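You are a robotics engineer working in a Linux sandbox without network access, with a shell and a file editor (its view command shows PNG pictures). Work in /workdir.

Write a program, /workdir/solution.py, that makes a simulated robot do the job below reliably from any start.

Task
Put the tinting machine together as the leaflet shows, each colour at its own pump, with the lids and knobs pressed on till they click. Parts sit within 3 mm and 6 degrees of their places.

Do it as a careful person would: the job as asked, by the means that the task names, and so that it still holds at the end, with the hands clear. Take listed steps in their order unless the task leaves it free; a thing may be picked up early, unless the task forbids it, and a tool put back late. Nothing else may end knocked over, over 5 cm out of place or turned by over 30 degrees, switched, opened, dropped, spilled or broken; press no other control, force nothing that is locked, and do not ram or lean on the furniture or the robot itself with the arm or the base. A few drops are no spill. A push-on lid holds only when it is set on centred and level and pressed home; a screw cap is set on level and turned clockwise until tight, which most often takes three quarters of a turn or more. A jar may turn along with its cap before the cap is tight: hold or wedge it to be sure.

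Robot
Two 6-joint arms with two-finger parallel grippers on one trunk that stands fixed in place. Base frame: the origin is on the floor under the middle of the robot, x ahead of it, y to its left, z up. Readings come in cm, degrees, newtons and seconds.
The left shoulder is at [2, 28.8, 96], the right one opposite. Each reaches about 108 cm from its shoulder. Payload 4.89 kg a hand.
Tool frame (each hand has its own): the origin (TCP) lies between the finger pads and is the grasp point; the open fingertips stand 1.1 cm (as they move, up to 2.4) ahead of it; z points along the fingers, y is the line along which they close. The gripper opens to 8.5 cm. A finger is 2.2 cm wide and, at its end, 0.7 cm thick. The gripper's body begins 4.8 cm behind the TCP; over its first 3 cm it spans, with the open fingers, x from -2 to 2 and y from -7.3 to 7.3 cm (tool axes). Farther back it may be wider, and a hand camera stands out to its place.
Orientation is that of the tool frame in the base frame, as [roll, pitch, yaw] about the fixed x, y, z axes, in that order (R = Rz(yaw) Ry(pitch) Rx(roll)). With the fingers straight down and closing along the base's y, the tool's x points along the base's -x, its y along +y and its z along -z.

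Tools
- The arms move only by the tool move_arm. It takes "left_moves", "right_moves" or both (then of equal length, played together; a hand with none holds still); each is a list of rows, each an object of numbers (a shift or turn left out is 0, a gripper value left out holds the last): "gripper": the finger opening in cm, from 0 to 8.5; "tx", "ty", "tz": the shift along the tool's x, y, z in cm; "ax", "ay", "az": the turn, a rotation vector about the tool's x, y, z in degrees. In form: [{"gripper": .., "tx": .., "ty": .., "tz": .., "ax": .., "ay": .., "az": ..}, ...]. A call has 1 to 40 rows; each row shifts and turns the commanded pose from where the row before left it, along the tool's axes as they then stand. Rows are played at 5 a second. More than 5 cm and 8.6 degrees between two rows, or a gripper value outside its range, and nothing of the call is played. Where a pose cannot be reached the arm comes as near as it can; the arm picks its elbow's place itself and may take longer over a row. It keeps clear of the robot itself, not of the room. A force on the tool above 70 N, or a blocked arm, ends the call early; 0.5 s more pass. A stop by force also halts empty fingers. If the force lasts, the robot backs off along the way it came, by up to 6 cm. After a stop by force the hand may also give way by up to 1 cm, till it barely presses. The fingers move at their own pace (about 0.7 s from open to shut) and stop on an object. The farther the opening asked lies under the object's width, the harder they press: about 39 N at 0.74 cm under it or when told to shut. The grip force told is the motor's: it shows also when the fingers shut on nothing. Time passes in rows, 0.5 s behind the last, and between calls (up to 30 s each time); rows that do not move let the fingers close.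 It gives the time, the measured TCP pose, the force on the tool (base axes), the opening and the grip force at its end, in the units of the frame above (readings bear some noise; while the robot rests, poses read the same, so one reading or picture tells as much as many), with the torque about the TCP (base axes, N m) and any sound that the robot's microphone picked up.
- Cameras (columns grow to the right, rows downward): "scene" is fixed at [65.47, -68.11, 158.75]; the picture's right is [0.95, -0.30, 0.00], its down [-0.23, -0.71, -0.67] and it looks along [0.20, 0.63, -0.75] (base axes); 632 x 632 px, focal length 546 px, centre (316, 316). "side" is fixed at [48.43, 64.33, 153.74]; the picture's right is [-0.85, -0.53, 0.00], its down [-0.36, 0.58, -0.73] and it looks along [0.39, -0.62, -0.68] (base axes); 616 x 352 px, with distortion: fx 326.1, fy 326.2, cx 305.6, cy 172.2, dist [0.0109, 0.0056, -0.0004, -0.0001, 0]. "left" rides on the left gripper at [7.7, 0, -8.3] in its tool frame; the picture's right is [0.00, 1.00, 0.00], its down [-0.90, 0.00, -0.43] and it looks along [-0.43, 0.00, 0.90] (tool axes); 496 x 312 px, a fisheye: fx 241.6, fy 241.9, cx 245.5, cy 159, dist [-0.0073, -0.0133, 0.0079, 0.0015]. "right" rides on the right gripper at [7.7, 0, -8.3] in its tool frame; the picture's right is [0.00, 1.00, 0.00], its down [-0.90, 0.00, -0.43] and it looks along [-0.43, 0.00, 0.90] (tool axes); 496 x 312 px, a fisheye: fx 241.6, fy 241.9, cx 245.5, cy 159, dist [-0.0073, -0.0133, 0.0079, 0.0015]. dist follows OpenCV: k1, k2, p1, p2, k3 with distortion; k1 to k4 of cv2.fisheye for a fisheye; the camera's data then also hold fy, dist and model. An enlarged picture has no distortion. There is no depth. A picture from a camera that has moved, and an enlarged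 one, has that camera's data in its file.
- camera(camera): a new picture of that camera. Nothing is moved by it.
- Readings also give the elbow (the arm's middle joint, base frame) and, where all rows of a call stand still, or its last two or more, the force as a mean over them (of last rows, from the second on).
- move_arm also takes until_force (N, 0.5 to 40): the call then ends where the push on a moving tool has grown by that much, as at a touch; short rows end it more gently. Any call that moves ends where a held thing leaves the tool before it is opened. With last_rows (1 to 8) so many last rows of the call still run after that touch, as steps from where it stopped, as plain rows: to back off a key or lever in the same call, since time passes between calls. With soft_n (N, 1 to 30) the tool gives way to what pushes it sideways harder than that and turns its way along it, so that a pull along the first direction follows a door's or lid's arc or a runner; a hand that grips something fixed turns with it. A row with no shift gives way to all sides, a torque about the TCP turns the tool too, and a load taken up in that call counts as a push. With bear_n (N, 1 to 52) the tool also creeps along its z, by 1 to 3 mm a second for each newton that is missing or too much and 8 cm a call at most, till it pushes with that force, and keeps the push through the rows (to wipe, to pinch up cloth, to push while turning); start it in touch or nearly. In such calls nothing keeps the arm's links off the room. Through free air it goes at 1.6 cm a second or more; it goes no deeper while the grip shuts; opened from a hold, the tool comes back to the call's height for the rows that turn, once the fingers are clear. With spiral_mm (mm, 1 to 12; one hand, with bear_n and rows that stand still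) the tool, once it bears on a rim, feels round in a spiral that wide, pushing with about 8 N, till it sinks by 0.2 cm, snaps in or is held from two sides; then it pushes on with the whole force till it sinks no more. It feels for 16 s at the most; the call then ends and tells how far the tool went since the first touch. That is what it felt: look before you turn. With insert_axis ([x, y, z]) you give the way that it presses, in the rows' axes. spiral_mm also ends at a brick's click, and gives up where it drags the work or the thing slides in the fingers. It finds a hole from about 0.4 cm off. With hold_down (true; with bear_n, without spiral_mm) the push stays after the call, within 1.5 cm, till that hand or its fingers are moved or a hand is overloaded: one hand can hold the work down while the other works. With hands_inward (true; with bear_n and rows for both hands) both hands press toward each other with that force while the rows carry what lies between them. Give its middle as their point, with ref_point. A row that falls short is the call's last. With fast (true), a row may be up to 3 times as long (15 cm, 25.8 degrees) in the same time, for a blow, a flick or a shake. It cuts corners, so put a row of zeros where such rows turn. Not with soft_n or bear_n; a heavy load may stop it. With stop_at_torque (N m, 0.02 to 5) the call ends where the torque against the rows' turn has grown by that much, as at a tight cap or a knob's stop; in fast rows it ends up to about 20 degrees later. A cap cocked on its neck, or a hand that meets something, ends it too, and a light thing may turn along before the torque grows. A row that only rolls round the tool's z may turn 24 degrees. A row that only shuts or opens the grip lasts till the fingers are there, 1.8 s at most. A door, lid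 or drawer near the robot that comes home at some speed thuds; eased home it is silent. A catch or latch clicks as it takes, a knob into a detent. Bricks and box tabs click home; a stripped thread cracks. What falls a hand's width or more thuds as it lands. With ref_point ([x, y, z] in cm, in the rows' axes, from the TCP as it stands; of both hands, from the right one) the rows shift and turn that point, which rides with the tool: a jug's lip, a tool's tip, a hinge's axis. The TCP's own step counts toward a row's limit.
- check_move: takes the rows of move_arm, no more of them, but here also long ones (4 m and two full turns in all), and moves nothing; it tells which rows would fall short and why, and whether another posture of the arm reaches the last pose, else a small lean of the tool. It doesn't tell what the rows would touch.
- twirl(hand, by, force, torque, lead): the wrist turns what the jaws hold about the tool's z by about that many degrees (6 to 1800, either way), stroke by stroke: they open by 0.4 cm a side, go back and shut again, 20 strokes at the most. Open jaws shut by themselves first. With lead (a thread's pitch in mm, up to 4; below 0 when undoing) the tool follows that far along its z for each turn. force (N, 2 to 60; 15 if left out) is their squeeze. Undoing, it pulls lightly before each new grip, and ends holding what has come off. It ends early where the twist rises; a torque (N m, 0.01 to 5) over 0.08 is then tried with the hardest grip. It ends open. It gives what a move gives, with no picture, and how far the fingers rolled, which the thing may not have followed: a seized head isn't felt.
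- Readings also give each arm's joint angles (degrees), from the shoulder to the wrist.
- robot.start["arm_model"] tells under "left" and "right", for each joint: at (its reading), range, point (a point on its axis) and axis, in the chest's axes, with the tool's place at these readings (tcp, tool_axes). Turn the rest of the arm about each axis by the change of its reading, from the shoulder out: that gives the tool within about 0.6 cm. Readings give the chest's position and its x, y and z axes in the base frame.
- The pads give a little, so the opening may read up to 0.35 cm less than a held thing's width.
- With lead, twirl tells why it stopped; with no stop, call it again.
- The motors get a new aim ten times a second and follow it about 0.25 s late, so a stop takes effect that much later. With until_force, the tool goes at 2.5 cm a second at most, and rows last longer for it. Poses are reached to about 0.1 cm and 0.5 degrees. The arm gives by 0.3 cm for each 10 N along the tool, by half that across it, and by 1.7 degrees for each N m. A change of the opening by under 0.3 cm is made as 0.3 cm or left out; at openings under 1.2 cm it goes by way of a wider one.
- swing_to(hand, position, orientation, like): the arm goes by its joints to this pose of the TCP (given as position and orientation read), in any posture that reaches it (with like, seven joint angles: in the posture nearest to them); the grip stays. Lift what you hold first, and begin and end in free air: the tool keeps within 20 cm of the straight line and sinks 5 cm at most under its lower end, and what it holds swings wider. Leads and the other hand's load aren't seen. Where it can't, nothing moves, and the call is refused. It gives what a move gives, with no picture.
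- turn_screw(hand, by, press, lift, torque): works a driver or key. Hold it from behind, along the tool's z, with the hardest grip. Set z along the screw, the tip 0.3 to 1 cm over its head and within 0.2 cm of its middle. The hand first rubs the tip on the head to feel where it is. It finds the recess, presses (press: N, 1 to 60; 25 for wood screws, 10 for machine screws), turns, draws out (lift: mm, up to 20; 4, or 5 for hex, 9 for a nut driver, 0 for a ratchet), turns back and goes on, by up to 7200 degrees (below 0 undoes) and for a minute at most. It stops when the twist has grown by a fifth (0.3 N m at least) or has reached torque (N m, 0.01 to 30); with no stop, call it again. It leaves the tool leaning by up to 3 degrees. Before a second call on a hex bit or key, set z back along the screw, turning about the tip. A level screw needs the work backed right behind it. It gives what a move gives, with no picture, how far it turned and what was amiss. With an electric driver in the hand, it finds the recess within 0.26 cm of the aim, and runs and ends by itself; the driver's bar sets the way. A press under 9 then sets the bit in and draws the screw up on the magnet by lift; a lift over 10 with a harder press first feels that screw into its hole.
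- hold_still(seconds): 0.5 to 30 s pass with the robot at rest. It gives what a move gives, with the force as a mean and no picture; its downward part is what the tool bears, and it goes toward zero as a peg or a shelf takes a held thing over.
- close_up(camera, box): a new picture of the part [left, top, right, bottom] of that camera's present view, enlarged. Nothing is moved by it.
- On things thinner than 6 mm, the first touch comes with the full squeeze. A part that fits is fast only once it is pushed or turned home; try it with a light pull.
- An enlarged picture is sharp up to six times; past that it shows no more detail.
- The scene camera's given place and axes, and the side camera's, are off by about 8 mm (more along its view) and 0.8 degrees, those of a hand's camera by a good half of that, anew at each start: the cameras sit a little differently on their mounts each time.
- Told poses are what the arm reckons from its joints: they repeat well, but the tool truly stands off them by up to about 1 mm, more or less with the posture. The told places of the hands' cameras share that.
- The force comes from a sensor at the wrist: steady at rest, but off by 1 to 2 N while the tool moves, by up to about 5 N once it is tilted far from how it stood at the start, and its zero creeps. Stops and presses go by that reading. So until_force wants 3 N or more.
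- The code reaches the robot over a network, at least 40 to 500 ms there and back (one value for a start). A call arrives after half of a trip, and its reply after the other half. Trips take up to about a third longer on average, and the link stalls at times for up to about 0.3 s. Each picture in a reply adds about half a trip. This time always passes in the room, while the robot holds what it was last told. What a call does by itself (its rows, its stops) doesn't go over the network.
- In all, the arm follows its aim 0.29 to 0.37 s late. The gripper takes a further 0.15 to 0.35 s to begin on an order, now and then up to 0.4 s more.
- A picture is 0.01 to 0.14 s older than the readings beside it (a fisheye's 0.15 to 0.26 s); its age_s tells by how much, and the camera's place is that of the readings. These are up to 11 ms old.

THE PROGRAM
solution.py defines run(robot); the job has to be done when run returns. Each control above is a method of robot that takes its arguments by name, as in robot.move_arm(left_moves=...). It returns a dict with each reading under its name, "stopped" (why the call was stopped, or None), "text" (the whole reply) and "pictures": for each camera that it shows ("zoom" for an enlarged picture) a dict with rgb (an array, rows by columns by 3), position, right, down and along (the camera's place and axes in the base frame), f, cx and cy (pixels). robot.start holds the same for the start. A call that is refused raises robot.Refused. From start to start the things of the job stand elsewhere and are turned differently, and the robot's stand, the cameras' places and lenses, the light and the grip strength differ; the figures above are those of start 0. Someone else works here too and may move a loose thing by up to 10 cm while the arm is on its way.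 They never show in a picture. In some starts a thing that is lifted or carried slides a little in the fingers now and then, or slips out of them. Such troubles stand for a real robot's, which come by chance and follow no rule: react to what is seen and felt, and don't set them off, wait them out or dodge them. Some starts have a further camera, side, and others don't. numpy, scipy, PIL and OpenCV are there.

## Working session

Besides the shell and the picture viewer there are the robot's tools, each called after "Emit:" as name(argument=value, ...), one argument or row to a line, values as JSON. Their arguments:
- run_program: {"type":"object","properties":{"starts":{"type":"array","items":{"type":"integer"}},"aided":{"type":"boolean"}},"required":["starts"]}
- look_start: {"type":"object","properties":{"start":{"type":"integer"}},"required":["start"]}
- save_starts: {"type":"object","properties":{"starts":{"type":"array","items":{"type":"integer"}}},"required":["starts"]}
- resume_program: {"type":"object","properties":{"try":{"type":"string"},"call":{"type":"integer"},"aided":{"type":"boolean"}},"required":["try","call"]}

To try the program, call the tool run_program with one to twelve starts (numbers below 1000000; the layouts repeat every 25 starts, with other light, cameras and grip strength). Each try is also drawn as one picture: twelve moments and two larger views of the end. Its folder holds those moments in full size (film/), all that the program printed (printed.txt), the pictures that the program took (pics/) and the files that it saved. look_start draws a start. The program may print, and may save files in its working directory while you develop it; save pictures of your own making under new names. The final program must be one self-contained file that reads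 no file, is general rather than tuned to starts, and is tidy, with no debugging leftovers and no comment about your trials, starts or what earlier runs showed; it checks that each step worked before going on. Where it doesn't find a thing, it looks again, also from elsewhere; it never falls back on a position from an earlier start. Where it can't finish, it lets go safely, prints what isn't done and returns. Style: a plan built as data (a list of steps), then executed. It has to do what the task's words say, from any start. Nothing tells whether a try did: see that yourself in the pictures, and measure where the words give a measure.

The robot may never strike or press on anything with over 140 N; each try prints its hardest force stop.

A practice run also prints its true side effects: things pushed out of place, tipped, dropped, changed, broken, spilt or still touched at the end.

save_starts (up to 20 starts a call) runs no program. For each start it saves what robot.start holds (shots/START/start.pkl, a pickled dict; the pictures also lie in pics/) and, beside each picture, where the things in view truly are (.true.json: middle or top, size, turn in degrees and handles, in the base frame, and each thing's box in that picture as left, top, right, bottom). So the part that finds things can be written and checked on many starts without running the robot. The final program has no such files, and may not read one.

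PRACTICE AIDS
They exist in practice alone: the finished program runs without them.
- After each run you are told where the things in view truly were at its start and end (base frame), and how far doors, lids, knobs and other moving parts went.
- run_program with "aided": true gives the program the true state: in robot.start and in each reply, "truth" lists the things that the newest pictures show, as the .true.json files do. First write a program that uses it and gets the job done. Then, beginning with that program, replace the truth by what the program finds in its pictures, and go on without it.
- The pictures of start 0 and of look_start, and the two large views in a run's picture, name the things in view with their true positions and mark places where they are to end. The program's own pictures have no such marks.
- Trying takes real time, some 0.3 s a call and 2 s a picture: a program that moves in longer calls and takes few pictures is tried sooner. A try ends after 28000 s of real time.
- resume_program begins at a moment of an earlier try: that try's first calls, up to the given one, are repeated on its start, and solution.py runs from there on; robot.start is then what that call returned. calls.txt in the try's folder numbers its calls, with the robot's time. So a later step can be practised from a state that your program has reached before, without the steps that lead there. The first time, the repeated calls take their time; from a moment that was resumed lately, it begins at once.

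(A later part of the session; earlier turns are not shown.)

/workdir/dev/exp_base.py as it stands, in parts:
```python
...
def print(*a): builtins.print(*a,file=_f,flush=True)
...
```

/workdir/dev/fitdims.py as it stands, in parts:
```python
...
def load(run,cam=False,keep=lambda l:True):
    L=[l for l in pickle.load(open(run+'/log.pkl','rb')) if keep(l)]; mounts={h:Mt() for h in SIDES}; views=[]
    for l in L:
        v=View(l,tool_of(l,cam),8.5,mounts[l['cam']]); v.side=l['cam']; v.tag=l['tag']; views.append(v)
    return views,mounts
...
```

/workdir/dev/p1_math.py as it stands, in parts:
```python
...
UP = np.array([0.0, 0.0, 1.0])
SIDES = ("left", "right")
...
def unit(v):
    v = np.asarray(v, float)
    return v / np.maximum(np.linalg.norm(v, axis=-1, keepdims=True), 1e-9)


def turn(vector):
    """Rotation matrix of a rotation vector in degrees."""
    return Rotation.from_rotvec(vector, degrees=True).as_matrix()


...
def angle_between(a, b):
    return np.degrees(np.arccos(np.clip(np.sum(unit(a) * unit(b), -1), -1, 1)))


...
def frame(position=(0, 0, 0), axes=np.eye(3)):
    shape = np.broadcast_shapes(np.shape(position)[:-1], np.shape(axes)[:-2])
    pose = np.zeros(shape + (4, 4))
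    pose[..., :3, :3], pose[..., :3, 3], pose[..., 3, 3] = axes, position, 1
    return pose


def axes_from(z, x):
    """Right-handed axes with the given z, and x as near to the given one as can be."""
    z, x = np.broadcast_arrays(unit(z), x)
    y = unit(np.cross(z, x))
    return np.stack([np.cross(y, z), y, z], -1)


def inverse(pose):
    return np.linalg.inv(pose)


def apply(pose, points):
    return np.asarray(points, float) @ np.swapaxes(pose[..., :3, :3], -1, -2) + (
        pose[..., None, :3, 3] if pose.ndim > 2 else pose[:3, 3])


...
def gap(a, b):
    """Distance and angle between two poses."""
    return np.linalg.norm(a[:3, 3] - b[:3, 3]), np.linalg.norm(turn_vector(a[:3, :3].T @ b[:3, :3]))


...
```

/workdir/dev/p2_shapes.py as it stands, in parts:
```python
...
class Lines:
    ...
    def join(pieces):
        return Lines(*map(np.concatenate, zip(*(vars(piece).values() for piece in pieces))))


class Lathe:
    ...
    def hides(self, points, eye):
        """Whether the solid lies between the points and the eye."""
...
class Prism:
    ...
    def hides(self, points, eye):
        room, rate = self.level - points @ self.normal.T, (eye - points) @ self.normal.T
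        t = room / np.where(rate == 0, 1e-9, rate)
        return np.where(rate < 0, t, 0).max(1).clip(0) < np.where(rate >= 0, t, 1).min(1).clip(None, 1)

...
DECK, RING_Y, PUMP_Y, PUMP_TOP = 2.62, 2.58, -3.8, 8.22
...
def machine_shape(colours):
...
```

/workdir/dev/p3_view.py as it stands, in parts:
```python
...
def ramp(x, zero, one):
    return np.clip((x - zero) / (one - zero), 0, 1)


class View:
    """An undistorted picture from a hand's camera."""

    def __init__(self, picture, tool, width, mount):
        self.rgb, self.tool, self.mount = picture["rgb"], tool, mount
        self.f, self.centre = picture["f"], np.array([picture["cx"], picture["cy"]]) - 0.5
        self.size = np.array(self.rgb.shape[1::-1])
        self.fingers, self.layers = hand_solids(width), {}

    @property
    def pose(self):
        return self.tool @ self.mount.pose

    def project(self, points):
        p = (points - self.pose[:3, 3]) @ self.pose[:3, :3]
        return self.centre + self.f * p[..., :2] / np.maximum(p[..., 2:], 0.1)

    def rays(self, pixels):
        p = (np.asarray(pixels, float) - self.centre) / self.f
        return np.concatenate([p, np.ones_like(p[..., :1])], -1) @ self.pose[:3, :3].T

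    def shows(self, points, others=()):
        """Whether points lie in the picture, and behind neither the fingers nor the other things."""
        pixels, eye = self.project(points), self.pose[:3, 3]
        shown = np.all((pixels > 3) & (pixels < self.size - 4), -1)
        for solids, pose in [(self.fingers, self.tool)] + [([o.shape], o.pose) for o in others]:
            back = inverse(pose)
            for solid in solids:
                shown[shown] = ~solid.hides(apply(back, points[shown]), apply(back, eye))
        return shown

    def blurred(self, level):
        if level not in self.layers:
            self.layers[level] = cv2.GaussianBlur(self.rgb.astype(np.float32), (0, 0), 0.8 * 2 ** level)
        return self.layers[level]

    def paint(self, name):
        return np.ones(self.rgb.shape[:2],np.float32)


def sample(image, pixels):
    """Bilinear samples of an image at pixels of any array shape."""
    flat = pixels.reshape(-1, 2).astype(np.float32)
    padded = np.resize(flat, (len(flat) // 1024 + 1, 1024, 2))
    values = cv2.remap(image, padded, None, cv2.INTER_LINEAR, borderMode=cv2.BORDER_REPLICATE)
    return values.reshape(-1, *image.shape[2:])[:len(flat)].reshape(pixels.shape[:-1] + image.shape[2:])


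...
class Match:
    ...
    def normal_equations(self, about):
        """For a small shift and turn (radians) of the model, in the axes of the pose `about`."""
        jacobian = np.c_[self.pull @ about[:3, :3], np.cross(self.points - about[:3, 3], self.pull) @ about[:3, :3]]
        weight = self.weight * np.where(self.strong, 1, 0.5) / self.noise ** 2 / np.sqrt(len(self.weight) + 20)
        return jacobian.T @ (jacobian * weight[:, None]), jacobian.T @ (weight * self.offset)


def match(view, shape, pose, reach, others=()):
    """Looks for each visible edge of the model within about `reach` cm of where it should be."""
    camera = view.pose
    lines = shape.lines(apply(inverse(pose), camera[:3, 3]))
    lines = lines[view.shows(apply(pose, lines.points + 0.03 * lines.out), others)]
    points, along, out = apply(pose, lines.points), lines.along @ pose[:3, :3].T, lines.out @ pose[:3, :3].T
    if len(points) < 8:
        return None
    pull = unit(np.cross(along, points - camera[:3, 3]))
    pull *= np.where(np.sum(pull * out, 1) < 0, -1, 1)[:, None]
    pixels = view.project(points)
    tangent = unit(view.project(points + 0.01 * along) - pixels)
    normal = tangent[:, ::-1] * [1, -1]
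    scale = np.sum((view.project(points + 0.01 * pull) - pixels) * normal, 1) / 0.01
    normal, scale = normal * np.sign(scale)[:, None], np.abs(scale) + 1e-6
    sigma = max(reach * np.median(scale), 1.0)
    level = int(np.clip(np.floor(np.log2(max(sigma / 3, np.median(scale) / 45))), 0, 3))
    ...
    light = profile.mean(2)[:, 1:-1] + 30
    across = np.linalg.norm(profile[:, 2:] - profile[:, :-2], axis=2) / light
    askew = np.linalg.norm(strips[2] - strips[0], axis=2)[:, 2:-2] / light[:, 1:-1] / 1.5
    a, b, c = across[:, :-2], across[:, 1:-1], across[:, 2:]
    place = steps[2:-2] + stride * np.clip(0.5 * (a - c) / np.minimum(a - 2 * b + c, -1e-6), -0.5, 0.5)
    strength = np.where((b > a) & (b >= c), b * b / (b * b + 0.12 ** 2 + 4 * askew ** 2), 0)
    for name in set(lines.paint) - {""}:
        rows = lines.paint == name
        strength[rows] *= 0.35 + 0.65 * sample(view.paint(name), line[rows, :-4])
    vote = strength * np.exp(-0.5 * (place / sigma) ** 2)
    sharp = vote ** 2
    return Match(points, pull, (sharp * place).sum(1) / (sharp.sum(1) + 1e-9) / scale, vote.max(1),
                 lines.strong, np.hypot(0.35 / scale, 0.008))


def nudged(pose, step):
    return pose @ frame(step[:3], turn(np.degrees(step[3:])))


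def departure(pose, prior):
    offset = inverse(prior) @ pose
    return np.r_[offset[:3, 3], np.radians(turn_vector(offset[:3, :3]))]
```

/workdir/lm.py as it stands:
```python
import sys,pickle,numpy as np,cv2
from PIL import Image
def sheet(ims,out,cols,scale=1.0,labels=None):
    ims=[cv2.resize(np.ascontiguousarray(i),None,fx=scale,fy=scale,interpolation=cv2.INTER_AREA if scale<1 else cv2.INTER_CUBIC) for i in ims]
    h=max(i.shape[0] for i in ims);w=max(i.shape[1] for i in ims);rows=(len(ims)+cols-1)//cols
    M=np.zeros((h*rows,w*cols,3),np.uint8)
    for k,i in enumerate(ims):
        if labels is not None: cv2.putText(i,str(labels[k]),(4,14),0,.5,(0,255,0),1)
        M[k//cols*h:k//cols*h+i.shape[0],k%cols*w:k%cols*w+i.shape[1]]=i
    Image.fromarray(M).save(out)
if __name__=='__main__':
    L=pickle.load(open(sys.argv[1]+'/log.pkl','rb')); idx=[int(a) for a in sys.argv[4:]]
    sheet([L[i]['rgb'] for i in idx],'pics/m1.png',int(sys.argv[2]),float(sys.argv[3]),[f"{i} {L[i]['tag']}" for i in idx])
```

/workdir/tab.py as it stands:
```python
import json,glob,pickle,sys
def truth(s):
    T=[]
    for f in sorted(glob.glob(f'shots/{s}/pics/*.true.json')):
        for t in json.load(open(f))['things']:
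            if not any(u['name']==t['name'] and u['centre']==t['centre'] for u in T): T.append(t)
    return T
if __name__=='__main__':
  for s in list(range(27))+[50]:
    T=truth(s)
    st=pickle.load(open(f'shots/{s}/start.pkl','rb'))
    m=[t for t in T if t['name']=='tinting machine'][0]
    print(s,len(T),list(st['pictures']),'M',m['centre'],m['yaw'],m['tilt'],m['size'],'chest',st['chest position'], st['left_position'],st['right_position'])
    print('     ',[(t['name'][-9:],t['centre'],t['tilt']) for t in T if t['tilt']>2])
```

View /workdir/pics/m1.png

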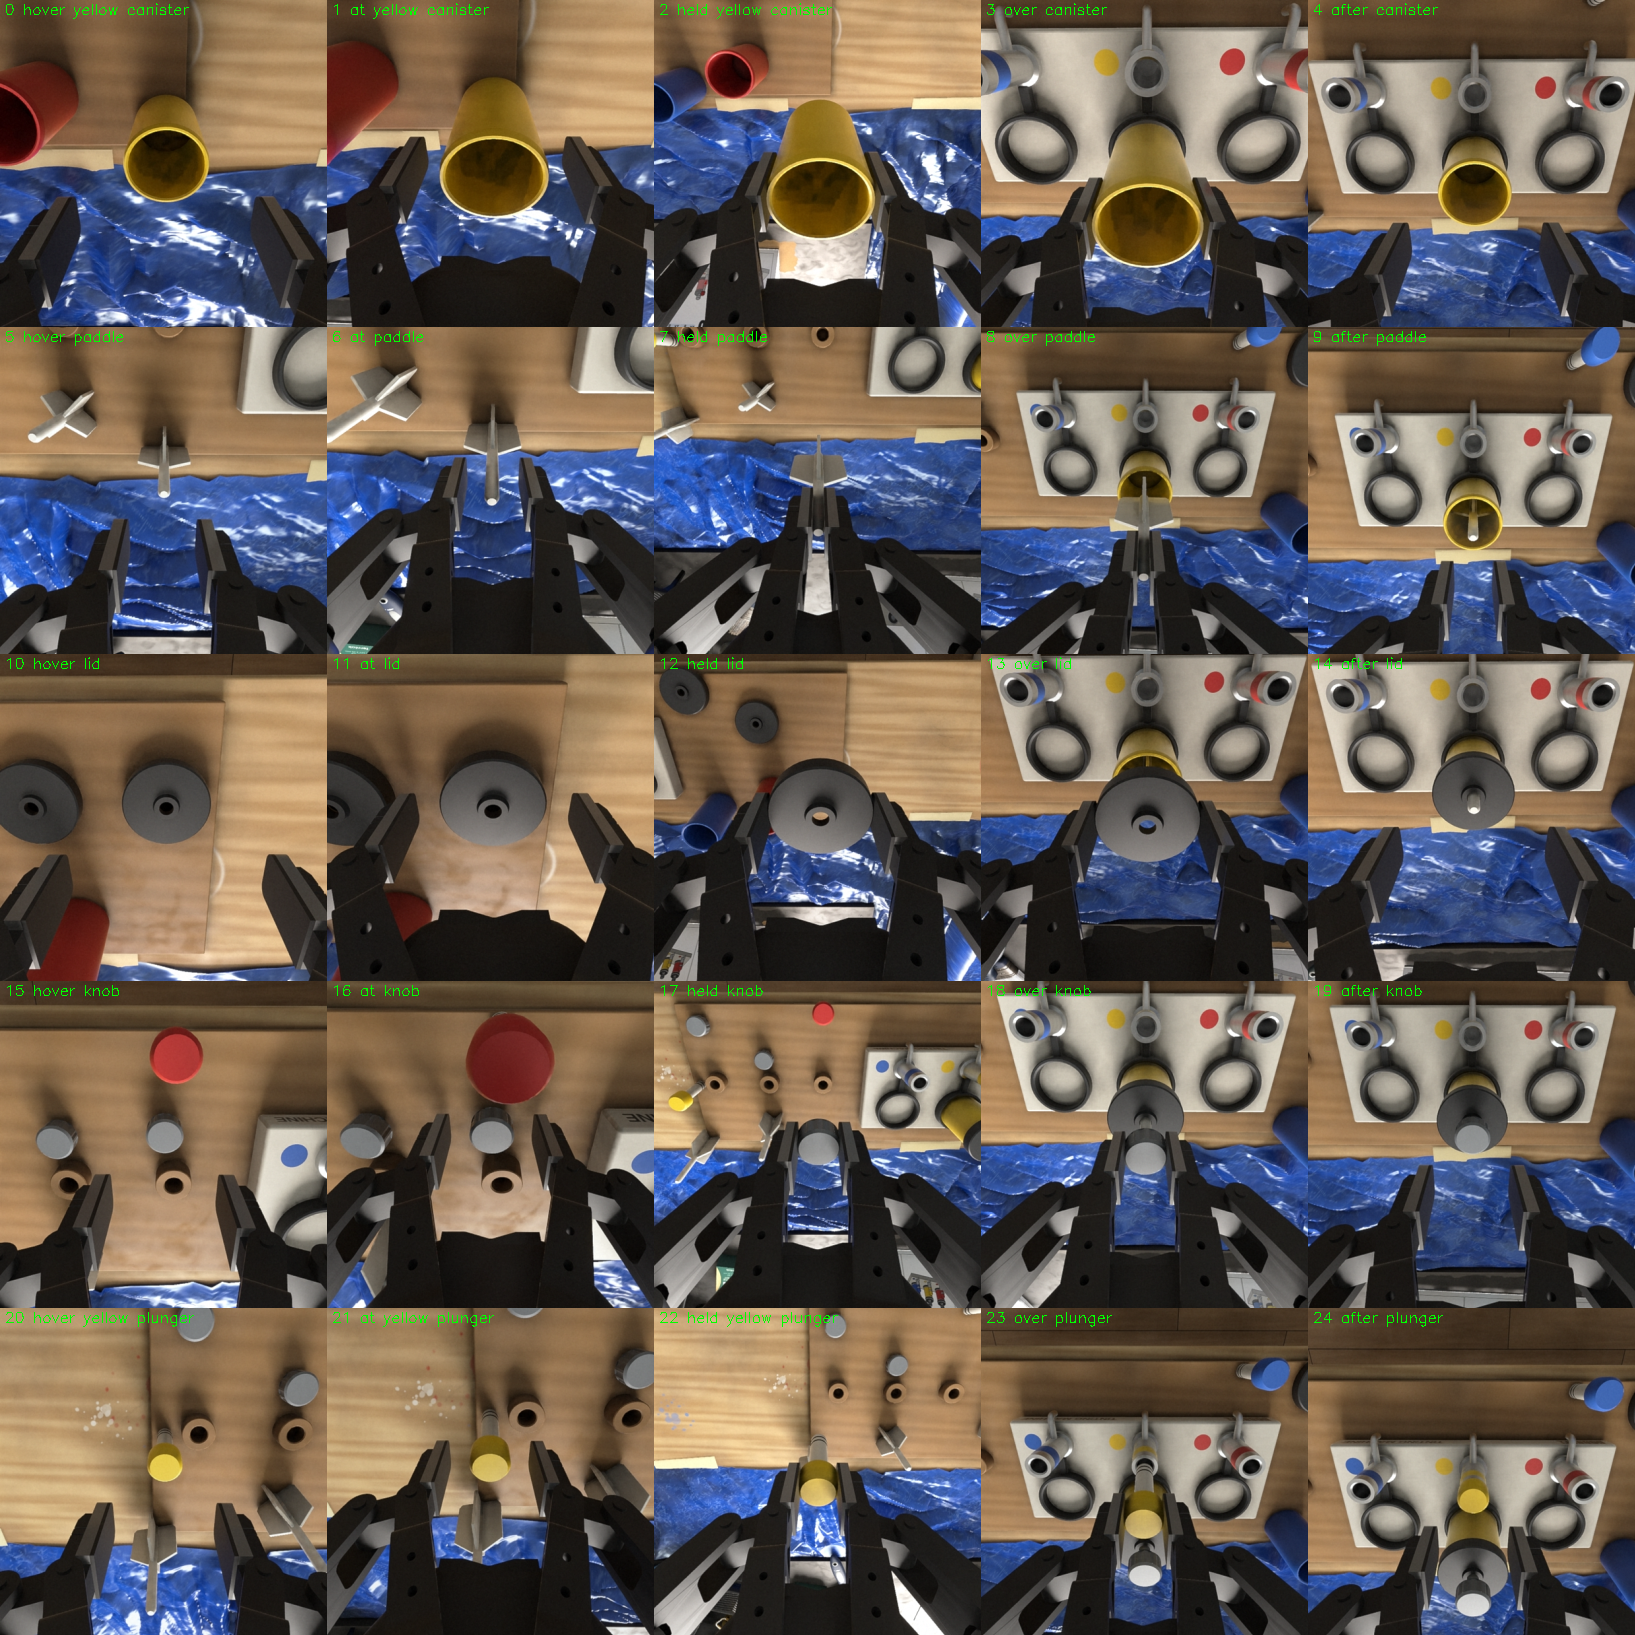

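```bash
cd /workdir
python - <<'EOF'
from tab import truth
import numpy as np
for s in range(25):
    T=truth(s); m=[t for t in T if 'machine' in t['name']][0]; L=[t for t in T if t is not m]
    print(s,m['centre'][:2],m['yaw'],len(L),' | '.join(f"{t['name'].replace('stirring ','').replace('grey stirrer ','').replace('canister lid','lid')} {t['centre'][0]:.0f},{t['centre'][1]:.0f} t{t['tilt']} z{t['foot_top_z'][0]}" for t in L if t['tilt']>2 or abs(t['foot_top_z'][0]-80.9)>.05))
EOF
```

```text
0 [81.6, -3.0] -90.0 15 paddle 98,-18 t90 z79.0 | paddle 95,-12 t90 z78.8 | paddle 98,-34 t90 z79.8 | lid 76,39 t12 z79.8
1 [66.6, 2.0] -90.0 15 paddle 80,-14 t7 z80.4 | yellow canister 71,44 t14 z79.7 | yellow plunger 57,-41 t84 z79.2 | blue plunger 79,-32 t0 z80.0 | lid 60,43 t14 z79.7
2 [78.5, -7.8] 92.0 15 yellow canister 84,29 t8 z80.3 | yellow plunger 84,-46 t0 z80.0 | paddle 88,-22 t90 z79.0 | knob 71,-50 t48 z79.2
3 [66.6, 12.0] -90.0 15 paddle 80,14 t6 z80.5 | yellow plunger 70,-31 t94 z79.7 | lid 64,53 t14 z79.9
4 [66.5, -7.8] -89.0 15 yellow plunger 58,-50 t0 z80.0 | blue plunger 81,-8 t78 z79.0 | lid 62,33 t13 z79.9 | knob 65,-50 t0 z80.0
5 [71.6, 2.0] -90.0 15 paddle 92,2 t90 z80.5 | red plunger 73,-42 t84 z79.1 | yellow canister 78,44 t20 z79.6 | paddle 85,-10 t6 z80.5
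6 [76.9, 10.2] 175.0 15 red plunger 76,-30 t0 z80.0 | paddle 85,-11 t7 z80.5
7 [76.6, 2.0] -90.0 15 yellow canister 87,44 t20 z79.6 | yellow plunger 86,-40 t0 z80.0 | paddle 76,-40 t0 z80.0 | blue plunger 89,8 t0 z80.0 | lid 68,43 t13 z79.7
8 [76.6, 2.0] -90.0 15 
9 [80.2, 6.7] -90.0 15 paddle 98,-8 t90 z79.0 | red plunger 93,-15 t79 z79.5 | yellow canister 89,48 t21 z79.9
10 [86.5, 1.1] 165.0 15 knob 75,-40 t90 z79.7
11 [76.6, 7.0] -90.0 15 yellow canister 88,50 t14 z79.8 | yellow plunger 89,-19 t0 z80.0 | paddle 89,-30 t2 z80.8
12 [81.6, 7.0] -90.0 15 paddle 98,0 t90 z79.0 | yellow canister 91,49 t13 z79.7 | yellow plunger 80,-34 t0 z80.0 | blue canister 94,8 t9 z80.5 | blue plunger 94,-28 t0 z80.0 | lid 80,48 t15 z79.7
13 [71.6, 2.0] -90.0 15 red canister 85,40 t6 z80.4 | paddle 84,-4 t7 z80.4 | paddle 85,-17 t7 z80.5 | paddle 87,-41 t99 z78.1 | blue plunger 63,-39 t0 z80.0 | lid 65,44 t12 z79.8
14 [81.6, -8.0] -90.0 15 paddle 73,-56 t90 z78.5 | red plunger 105,-19 t84 z79.8 | yellow plunger 94,-33 t0 z80.0 | blue canister 94,18 t2 z80.8 | paddle 84,-57 t90 z78.5 | lid 72,31 t14 z79.9
15 [81.6, 7.0] -90.0 15 yellow canister 90,49 t17 z79.7 | paddle 98,-18 t85 z78.9 | blue plunger 96,-3 t80 z79.1 | lid 76,48 t12 z79.8
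16 [76.6, -8.0] -90.0 15 paddle 94,-19 t90 z79.0 | yellow canister 80,34 t13 z79.8 | yellow plunger 89,-32 t0 z80.0
17 [71.6, 12.0] -90.0 15 yellow canister 84,47 t7 z80.5 | blue canister 72,54 t13 z79.8 | lid 63,54 t12 z79.8 | knob 70,-30 t0 z80.0
18 [86.6, -8.0] -90.0 15 red canister 91,34 t14 z79.8 | yellow canister 100,34 t5 z80.4 | paddle 89,-57 t90 z78.5 | lid 79,34 t11 z79.8 | knob 81,-50 t90 z79.5
19 [81.6, -3.7] -89.0 15 paddle 97,-10 t90 z79.0 | lid 77,37 t16 z79.8 | knob 76,-47 t180 z80.0
20 [81.6, 2.0] -90.0 15 paddle 88,-46 t90 z80.0 | knob 76,-40 t0 z80.0
21 [71.6, -8.0] -90.0 15 red plunger 84,-17 t0 z80.0 | blue plunger 84,-10 t0 z80.0 | lid 64,33 t13 z79.8
22 [81.6, -3.0] -90.0 15 red plunger 73,-45 t94 z79.5 | paddle 100,-3 t90 z79.0 | paddle 80,-45 t0 z80.0
23 [76.6, -3.0] -90.0 15 paddle 90,-21 t7 z80.5 | yellow canister 83,39 t14 z79.7 | paddle 84,-48 t90 z80.0 | lid 71,38 t14 z79.8 | knob 77,-45 t0 z80.0
24 [83.3, -1.8] -11.0 15 paddle 93,-19 t88 z79.0 | yellow canister 88,44 t20 z79.6
```

```bash
cd /workdir; python - <<'EOF'
from tab import truth
import numpy as np
for s in range(25):
    T=truth(s); m=[t for t in T if 'machine' in t['name']][0]
    for t in T:
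        if t['tilt']>40: print(s,t['name'],t['centre'],'dx',round(t['centre'][0]-m['centre'][0],1),t['tilt'],t['yaw'],t['size'])
EOF
python - <<'EOF'
import pickle,sys
sys.path.insert(0,'/workdir')
from lm import sheet
import os; os.chdir('/workdir')
ims=[]
for run,idx in (('006_start0',(6,7)),('006_start4',(4,)),('007_start14',(4,)),('007_start15',(4,)),('007_start9',(6,))):
    L=pickle.load(open(f'runs/{run}/log.pkl','rb'))
    ims+=[L[i]['rgb'] for i in idx]
sheet(ims,'pics/m1.png',3)
EOF
```

```text
0 stirring paddle [97.9, -17.7, 82.1] dx 16.3 90 -90.0 [4.4, 4.4, 9.7]
0 stirring paddle [94.8, -12.0, 81.9] dx 13.2 90 163.0 [4.4, 4.4, 9.7]
0 stirring paddle [97.9, -33.7, 82.9] dx 16.3 90 -92.0 [4.4, 4.4, 9.7]
1 yellow plunger [56.8, -41.4, 81.0] dx -9.8 84 20.0 [2.4, 2.4, 6.6]
2 stirring paddle [88.5, -21.7, 82.1] dx 10.0 90 161.0 [4.4, 4.4, 9.7]
2 grey stirrer knob [70.6, -49.6, 81.2] dx -7.9 48 69.0 [2.6, 2.6, 1.8]
3 yellow plunger [69.9, -30.9, 81.4] dx 3.3 94 -173.0 [2.4, 2.4, 6.6]
4 blue plunger [81.0, -8.3, 81.3] dx 14.5 78 -97.0 [2.4, 2.4, 6.6]
5 stirring paddle [92.0, 1.5, 82.7] dx 20.4 90 -79.0 [4.4, 4.4, 9.7]
5 red plunger [72.8, -41.6, 81.0] dx 1.2 84 32.0 [2.4, 2.4, 6.6]
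9 stirring paddle [98.0, -8.0, 82.1] dx 17.8 90 -113.0 [4.4, 4.4, 9.7]
9 red plunger [93.0, -14.6, 81.7] dx 12.8 79 89.0 [2.4, 2.4, 6.6]
10 grey stirrer knob [74.9, -39.8, 81.3] dx -11.6 90 174.0 [2.6, 2.6, 1.8]
12 stirring paddle [98.4, 0.1, 82.1] dx 16.8 90 -15.0 [4.4, 4.4, 9.7]
13 stirring paddle [87.4, -41.2, 82.0] dx 15.8 99 25.0 [4.4, 4.4, 9.7]
14 stirring paddle [72.8, -56.2, 81.6] dx -8.8 90 22.0 [4.4, 4.4, 9.7]
14 red plunger [105.2, -19.0, 81.5] dx 23.6 84 107.0 [2.4, 2.4, 6.6]
14 stirring paddle [83.6, -56.6, 81.6] dx 2.0 90 -22.0 [4.4, 4.4, 9.7]
15 stirring paddle [97.8, -18.0, 82.4] dx 16.2 85 -100.0 [4.4, 4.4, 9.7]
15 blue plunger [96.1, -2.9, 81.4] dx 14.5 80 99.0 [2.4, 2.4, 6.6]
16 stirring paddle [93.6, -19.4, 82.1] dx 17.0 90 -71.0 [4.4, 4.4, 9.7]
18 stirring paddle [88.6, -57.1, 81.6] dx 2.0 90 -23.0 [4.4, 4.4, 9.7]
18 grey stirrer knob [81.1, -50.2, 81.3] dx -5.5 90 -5.0 [2.6, 2.6, 1.8]
19 stirring paddle [97.4, -9.9, 82.1] dx 15.8 90 161.0 [4.4, 4.4, 9.7]
19 grey stirrer knob [76.3, -47.0, 80.9] dx -5.3 180 44.0 [2.6, 2.6, 1.8]
20 stirring paddle [87.8, -46.4, 82.2] dx 6.2 90 159.0 [4.4, 4.4, 9.7]
22 red plunger [72.9, -45.2, 81.4] dx -8.7 94 4.0 [2.4, 2.4, 6.6]
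22 stirring paddle [100.4, -2.8, 82.1] dx 18.8 90 99.0 [4.4, 4.4, 9.7]
23 stirring paddle [83.7, -48.3, 82.2] dx 7.1 90 -49.0 [4.4, 4.4, 9.7]
24 stirring paddle [93.1, -19.4, 82.3] dx 9.8 88 -142.0 [4.4, 4.4, 9.7]
```

View /workdir/pics/m1.png

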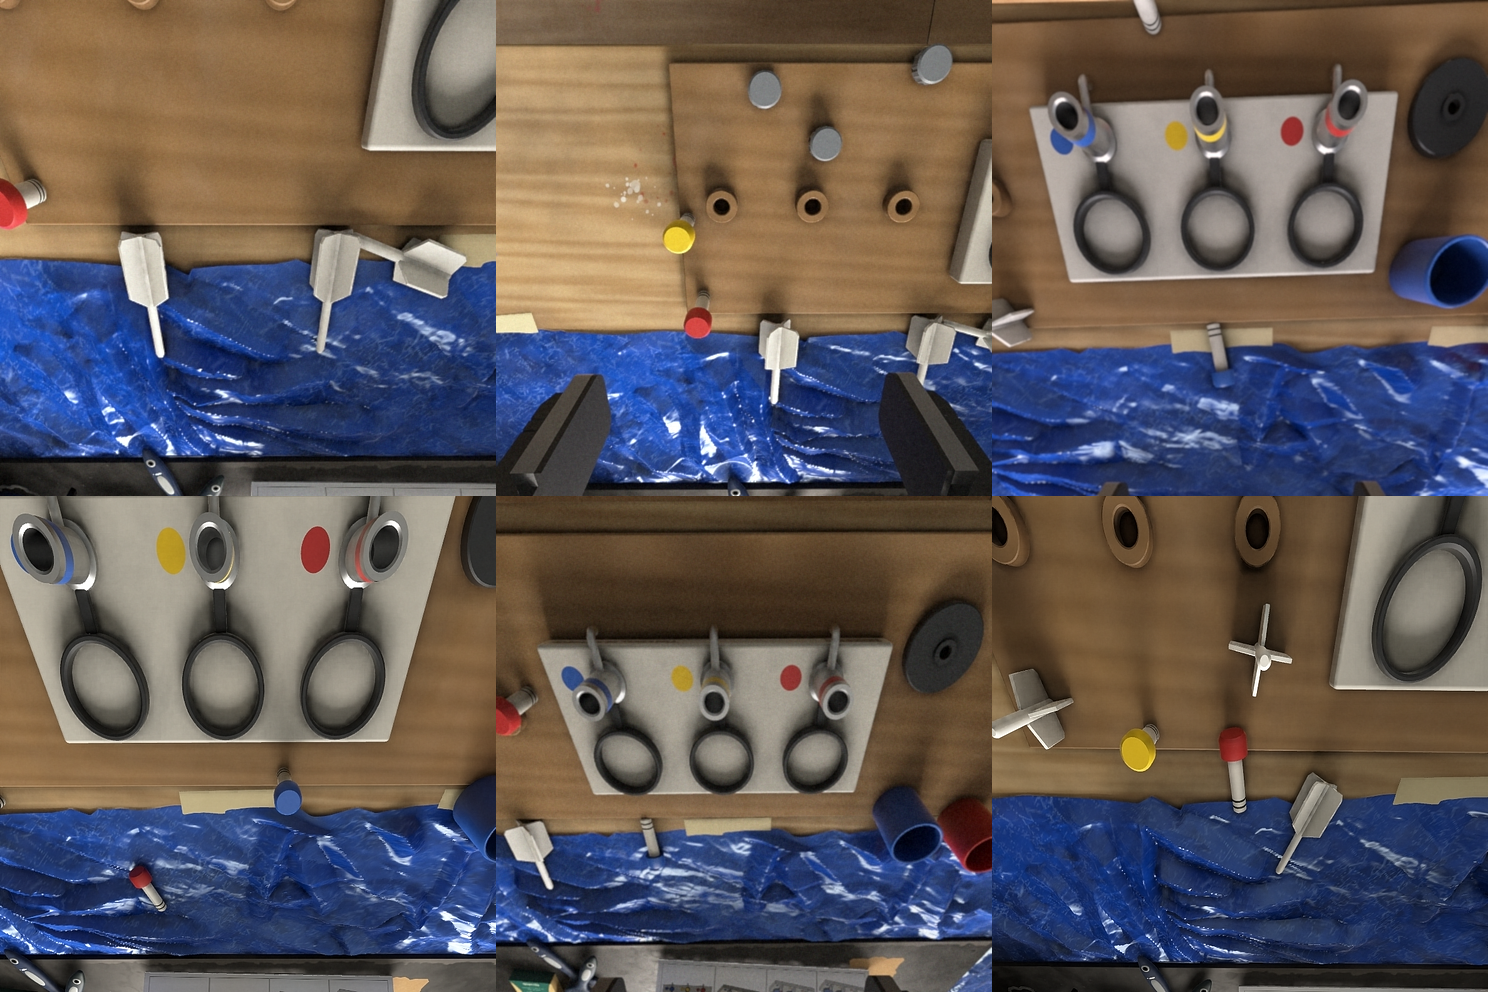

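```bash
cd /workdir; python - <<'EOF'
s=open('dev/p3_view.py').read()
s=s.replace('''class View:
    """An undistorted''','''def paint_maps(rgb, white):
    """For each paint, how well each pixel fits it, from 0 to 1."""
    red, green, blue = np.moveaxis(rgb * (150 / white).astype(np.float32) + 8, -1, 0)
    redness, blueness, light = np.log(red / green), np.log(blue / green), np.maximum(np.maximum(red, green), blue)
    warmth = redness - blueness
    neutral = ramp(warmth, 0.42, 0.26) * ramp(warmth, -0.45, -0.25)
    return dict(red=ramp(redness, 0.33, 0.55), yellow=ramp(blueness, -0.5, -0.8) * ramp(redness, 0.6, 0.4),
                blue=ramp(warmth, -0.3, -0.55), white=neutral * ramp(light, 45, 80), steel=neutral,
                grey=neutral * ramp(warmth, 0.35, 0.1), black=np.maximum(neutral * ramp(light, 110, 80), ramp(light, 40, 25)),
                wood=ramp(warmth, 0.2, 0.35) * ramp(redness, 0.55, 0.38) * ramp(blueness, -0.8, -0.55))


class Camera:
    """A hand's fisheye: where it sits on the tool, and how white looks to it."""
    NOMINAL = frame([7.7, 0, -8.3], axes_from([-0.431, 0, 0.902], [0, 1, 0]))

    def __init__(self):
        self.pose, self.white = self.NOMINAL, np.array([150.0, 145.0, 138.0])


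class View:
    """An undistorted''')
s=s.replace('''        return np.ones(self.rgb.shape[:2],np.float32)
''','''        if name not in self.layers:
            self.layers.update(paint_maps(self.blurred(0), self.camera.white))
        return self.layers[name]
''')
s=s.replace('picture, tool, width, mount)','picture, tool, width, camera)').replace('self.rgb, self.tool, self.mount = picture["rgb"], tool, mount','self.rgb, self.tool, self.camera = picture["rgb"], tool, camera').replace('self.mount.pose','self.camera.pose')
s=s.replace('lines.strong, np.hypot(0.35 / scale, 0.008))','lines.strong, np.hypot(0.35 / scale, 0.15 * reach))')
s=s.replace('''    camera = view.pose
    lines = shape.lines(apply(inverse(pose), camera[:3, 3]))''','''    eye = view.pose[:3, 3]
    lines = shape.lines(apply(inverse(pose), eye))''').replace('points - camera[:3, 3]','points - eye')
s+='''

def fit(shape, pose, views, reaches, spread, others=()):
    """Moves a model onto the pictures' edges. `spread` says how far it may go: cm and degrees, in its own axes."""
    prior, stiffness = pose, np.r_[spread[:3], np.radians(spread[3:])] ** -2.0
    for reach in reaches:
        matrix, pull = np.diag(stiffness), -stiffness * departure(pose, prior)
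        for found in filter(None, (match(view, shape, pose, reach, others) for view in views)):
            h, g = found.normal_equations(pose)
            matrix, pull = matrix + h, pull + g
        pose = nudged(pose, np.linalg.solve(matrix, pull))
    return pose


def likeness(shape, pose, views, others=()):
    """How well the pictures bear out the model's edges and its paint, each from 0 to 1."""
    edges, paints = [np.zeros(5)], [np.zeros(1)]
    for view in views:
        found = match(view, shape, pose, 0.07, others)
        if found:
            edges.append(found.weight[found.strong])
            eye = apply(inverse(pose), view.pose[:3, 3])
            facing = np.sum(unit(eye - shape.skin) * shape.normals, 1) > 0.4
            facing &= ~shape.hides(shape.skin + 0.03 * shape.normals, eye)
            points = apply(pose, shape.skin)
            facing &= view.shows(points, others)
            paints += [sample(view.paint(name), view.project(points[facing & (shape.paints == name)]))
                       for name in set(shape.paints[facing]) - {""}]
    return np.concatenate(edges).mean(), np.concatenate(paints).mean()
'''
open('dev/p3_view.py','w').write(s)
EOF
cat > dev/p5_find.py <<'EOF'


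# ------------------------------------------------------------------ finding things

@dataclass(eq=False)
class Thing:
    kind: str
    colour: str
    shape: Shape
    pose: np.ndarray = None

    @property
    def middle(self):
        return apply(self.pose, self.shape.middle)

    def distance(self, points):
        return self.shape.distance(apply(inverse(self.pose), points))


class Volume:
    """What several pictures say about each cell of a block of space: its paints, and level edges through it."""
    FINE = 3

    def __init__(self, views, low, high, cell, known=()):
        self.low, self.cell = np.array(low, float), cell
        nx, ny, nz = np.ceil((np.array(high) - low) / cell).astype(int)
        self.names = list(views[0].paints) + ["cos", "sin"]
        sums = np.zeros((nz, nx, ny, len(self.names) + 1), np.float32)
        for view in views:
            corner, layers = self.ground_map(view, known)
            eye = view.pose[:3, 3]
            for k in range(nz):
                scale = (eye[2] - low[2]) / max(eye[2] - low[2] - k * cell, 1.0)
                x, y = (eye[:2] + (self.low[:2] - eye[:2]) * scale - corner) / cell
                sums[k] += cv2.warpAffine(layers, np.array([[scale, 0, y], [0, scale, x]]), (ny, nx),
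                                          flags=cv2.INTER_LINEAR | cv2.WARP_INVERSE_MAP)
        seen = sums[..., -1]
        self.layers = {name: sums[..., k] / (seen + 0.05) for k, name in enumerate(self.names)}
        for name in self.names[:-2]:
            self.layers[name] = np.exp(self.layers[name]) * np.minimum(seen, 1)

    def ground_map(self, view, known):
        """The picture laid out on the block's floor, as weighted layers, and the place of its first cell."""
        eye, fine = view.pose[:3, 3], self.cell / self.FINE
        rays = view.rays(view.size * np.array([[0, 0], [0, 1], [1, 0], [1, 1]]))
        spots = eye[:2] + rays[:, :2] * ((eye[2] - self.low[2]) / np.maximum(-rays[:, 2:], 0.6))
        corner, counts = spots.min(0), np.ceil(np.ptp(spots, axis=0) / self.cell).astype(int)
        origin = np.r_[corner - fine * (self.FINE - 1) / 2, self.low[2]]
        lens = np.array([[view.f, 0, view.centre[0]], [0, view.f, view.centre[1]], [0, 0, 1]])
        to_pixels = lens @ view.pose[:3, :3].T @ np.c_[[0, fine, 0], [fine, 0, 0], origin - eye]
        rgb, free = (cv2.warpPerspective(image, to_pixels, tuple(counts[::-1] * self.FINE),
                                         flags=cv2.INTER_LINEAR | cv2.WARP_INVERSE_MAP)
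                     for image in (view.blurred(0), view.free(known)))
        gx, gy = np.gradient(rgb, axis=(0, 1)) / (rgb.mean(2, keepdims=True) + 30)
        xx, yy, xy = (gx * gx).sum(2), (gy * gy).sum(2), (gx * gy).sum(2)
        edges = [cv2.GaussianBlur(e / (xx + yy + 0.06 ** 2), (0, 0), 1.2) for e in (xx - yy, 2 * xy)]
        layers = [np.log(0.1 + 0.9 * p) for p in paint_maps(rgb, view.camera.white).values()] + edges + [free]
        layers = np.stack([layer * (free > 0.99) for layer in layers], -1).astype(np.float32)
        return corner, layers.reshape(counts[0], self.FINE, counts[1], self.FINE, -1).mean((1, 3))

    def template(self, shape, axes):
        """Terms (layer, points, weights) whose sum tells how well the shape, so turned, fits at a place."""
        points, normals = shape.skin @ axes.T, shape.normals @ axes.T
        halo = points + normals * np.where(normals[:, 2:] > 0.7, 4, 2) * self.cell
        inside = normals[:, 2] > -0.7
        around = inside & (shape.distance(halo @ axes) > 1.5 * self.cell)
        terms = []
        for name in set(shape.paints[inside]) - {""}:
            for places, chosen, sign in ((points, inside, 1), (halo, around, -1)):
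                places = places[chosen & (shape.paints == name)]
                terms.append((name, places, np.full(len(places), sign / chosen.sum())))
        lines = shape.lines(axes.T @ [0.5, 0.3, 60])
        lines = lines[lines.strong & (np.abs(lines.along @ axes[2]) < 0.7)]
        x, y = unit((lines.along @ axes.T)[:, :2]).T
        return terms + [(name, lines.points @ axes.T, weights / len(x))
                        for name, weights in (("cos", y * y - x * x), ("sin", -2 * x * y))]

    def search(self, shape, turns, floors, count):
        """The best poses of a shape that rests, in one of these turns, on one of the lowest levels."""
        found = []
        for axes in turns:
            corners = shape.corners @ axes.T
            origin = np.r_[(axes @ shape.middle)[:2], corners[:, 2].min()]
            score = np.zeros((floors,) + self.layers["cos"].shape[1:], np.float32)
            for name, points, weights in self.template(shape, axes):
                cells = np.round((points - origin) / self.cell).astype(int)[:, [2, 0, 1]]
                for at, weight in zip(cells, weights):
                    low, high = np.maximum(-at, 0), np.minimum(self.layers[name].shape - at, score.shape)
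                    if np.all(high > low):
                        score[tuple(map(slice, low, high))] += (
                            np.float32(weight) * self.layers[name][tuple(map(slice, low + at, high + at))])
            best = score.max(0)
            peaks = np.argwhere(best == cv2.dilate(best, np.ones((7, 7))))
            for i, j in peaks[np.argsort(-best[tuple(peaks.T)])[:count]]:
                place = self.low + self.cell * np.array([i, j, score[:, i, j].argmax()])
                found.append((best[i, j], frame(place - origin, axes)))
        kept = []
        for score, pose in sorted(found, key=lambda row: -row[0]):
            if len(kept) < count and all(np.linalg.norm(apply(pose, shape.middle) - apply(p, shape.middle)) > 4 * self.cell
                                         or angle_between(pose[:3, 2], p[:3, 2]) > 50 for _, p in kept):
                kept.append((score, pose))
        return kept
EOF
python - <<'EOF'
s=open('/workdir/dev/p3_view.py').read()
s=s.replace('''    def paint(self, name):
        if name not in self.layers:
            self.layers.update(paint_maps(self.blurred(0), self.camera.white))
        return self.layers[name]
''','''    @property
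    def paints(self):
        if "paints" not in self.layers:
            self.layers["paints"] = paint_maps(self.blurred(0), self.camera.white)
        return self.layers["paints"]

    def free(self, things):
        """A mask of the pixels that show neither the fingers nor these things."""
        mask = np.ones(self.rgb.shape[:2], np.float32)
        for solids, pose in [(self.fingers, self.tool)] + [(t.shape.solids, t.pose) for t in things]:
            for solid in solids:
                pixels = self.project(apply(pose, solid.corners())).clip(-2e4, 2e4)
                cv2.fillConvexPoly(mask, cv2.convexHull(np.round(pixels).astype(np.int32)), 0)
        return mask
''').replace('view.paint(name)','view.paints[name]')
open('/workdir/dev/p3_view.py','w').write(s)
EOF
cat > dev/off.py <<'EOF'
import sys,pickle,json,time,glob
for f in ('p1_math','p2_shapes','p3_view','p4_arm','p5_find'): exec(compile(open(f'dev/{f}.py').read(),f,'exec'))
sys.path.insert(0,'.'); from tab import truth; from lm import sheet
np.set_printoptions(precision=2,suppress=True,linewidth=200)
def overlay(v,items,up=1):
    im=cv2.resize(v.rgb,None,fx=up,fy=up,interpolation=cv2.INTER_CUBIC)
    for shape,pose in items:
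        l=shape.lines(apply(inverse(pose),v.pose[:3,3])); p=apply(pose,l.points); ok=v.shows(p)
        for q,s in zip(v.project(p[ok]),l.strong[ok]):
            q=(q+.5)*up-.5; cv2.circle(im,(int(q[0]*16),int(q[1]*16)),10,(0,255,0) if s else (255,0,255),-1,cv2.LINE_AA,4)
    return im
def load(run):
    L=pickle.load(open(run+'/log.pkl','rb')); cams={h:Camera() for h in SIDES}; views=[]
    for l in L:
        v=View(l,l['tool'],l['width'],cams[l['cam']]); v.side=l['cam']; v.tag=l['tag']; views.append(v)
    return views,cams
def true_machine(s):
    t=[t for t in truth(s%25) if 'machine' in t['name']][0]; R=turn([0,0,t['yaw']]); return frame(np.array(t['centre'])+R@[0,.6,-4.1],R)
EOF
cat > dev/t5.py <<'EOF'
exec(open('dev/off.py').read())
sh=machine_shape(('','',''))
print(len(sh.skin))
for run in sorted(glob.glob('runs/00[67]_*')):
    s=int(run.split('start')[1]); views,cams=load(run); t=time.time()
    V=Volume([v for v in views if v.tag=='wide'],[50,-35,74],[110,35,98],1.0); t1=time.time()
    c=V.search(sh,turn(np.outer(np.arange(0,360,8),UP)),12,3); T=true_machine(s)
    print(s,round(t1-t,1),round(time.time()-t1,1),[(round(float(a),2),departure(p,T)[:3].round(1).tolist(),round(gap(p,T)[1])) for a,p in c])
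EOF
python dev/t5.py
```

```text
1100
0 0.0 4.0 [(0.52, [-0.0, 0.4, -0.2], 2), (0.38, [-9.0, 0.4, -1.2], 2), (0.35, [9.0, 0.4, -0.2], 2)]
4 0.0 4.0 [(0.56, [0.2, 0.5, -2.2], 1), (0.39, [-8.8, -0.3, -1.2], 1), (0.35, [9.2, 0.4, -1.2], 1)]
10 0.0 4.1 [(0.47, [-0.5, 0.0, -1.1], 3), (0.34, [-8.8, -0.1, -0.1], 3), (0.26, [-11.8, -0.9, -5.1], 11)]
12 0.0 4.3 [(0.52, [-0.0, 0.4, -1.2], 2), (0.4, [-9.0, 0.4, -1.2], 2), (0.33, [-18.1, 0.4, -3.2], 10)]
14 0.0 4.2 [(0.46, [-0.0, 0.4, -0.2], 2), (0.33, [-9.0, 0.4, -1.2], 2), (0.33, [-0.0, 6.2, -1.2], 178)]
15 0.0 4.1 [(0.54, [-0.0, 0.4, -1.2], 2), (0.38, [-9.0, 0.4, -1.2], 2), (0.36, [-0.0, 5.2, -1.2], 178)]
18 0.0 4.2 [(0.42, [-0.0, -0.6, -0.2], 2), (0.29, [-9.0, -0.6, -0.2], 2), (0.28, [10.0, 0.4, -1.2], 2)]
19 0.0 4.1 [(0.49, [0.3, 0.4, -0.2], 1), (0.34, [-8.7, -0.4, 0.8], 1), (0.32, [9.3, 0.3, -0.2], 1)]
2 0.0 4.1 [(0.46, [-0.3, -0.4, -0.2], 4), (0.34, [8.8, -0.8, -0.2], 4), (0.3, [-9.3, -1.1, -1.2], 4)]
24 0.0 4.0 [(0.47, [-0.5, 0.8, -0.1], 3), (0.36, [9.7, 0.7, -2.1], 3), (0.32, [-0.6, 5.6, -0.1], 179)]
29 0.0 3.9 [(0.6, [0.2, -0.5, 1.8], 1), (0.44, [-8.8, -0.3, 0.8], 1), (0.37, [9.2, -0.6, 1.8], 1)]
38 0.0 3.7 [(0.58, [-0.0, 0.4, -0.2], 2), (0.43, [-9.0, 0.4, -0.2], 2), (0.38, [9.0, 0.4, -0.2], 2)]
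6 0.0 3.7 [(0.44, [-0.1, 0.2, -1.1], 1), (0.29, [-10.1, -0.6, -4.1], 1), (0.24, [8.9, 0.0, -1.1], 1)]
9 0.0 3.7 [(0.52, [-0.3, -0.2, -0.2], 2), (0.38, [-9.3, -0.2, -0.2], 2), (0.36, [-0.3, 5.6, -1.2], 178)]
```

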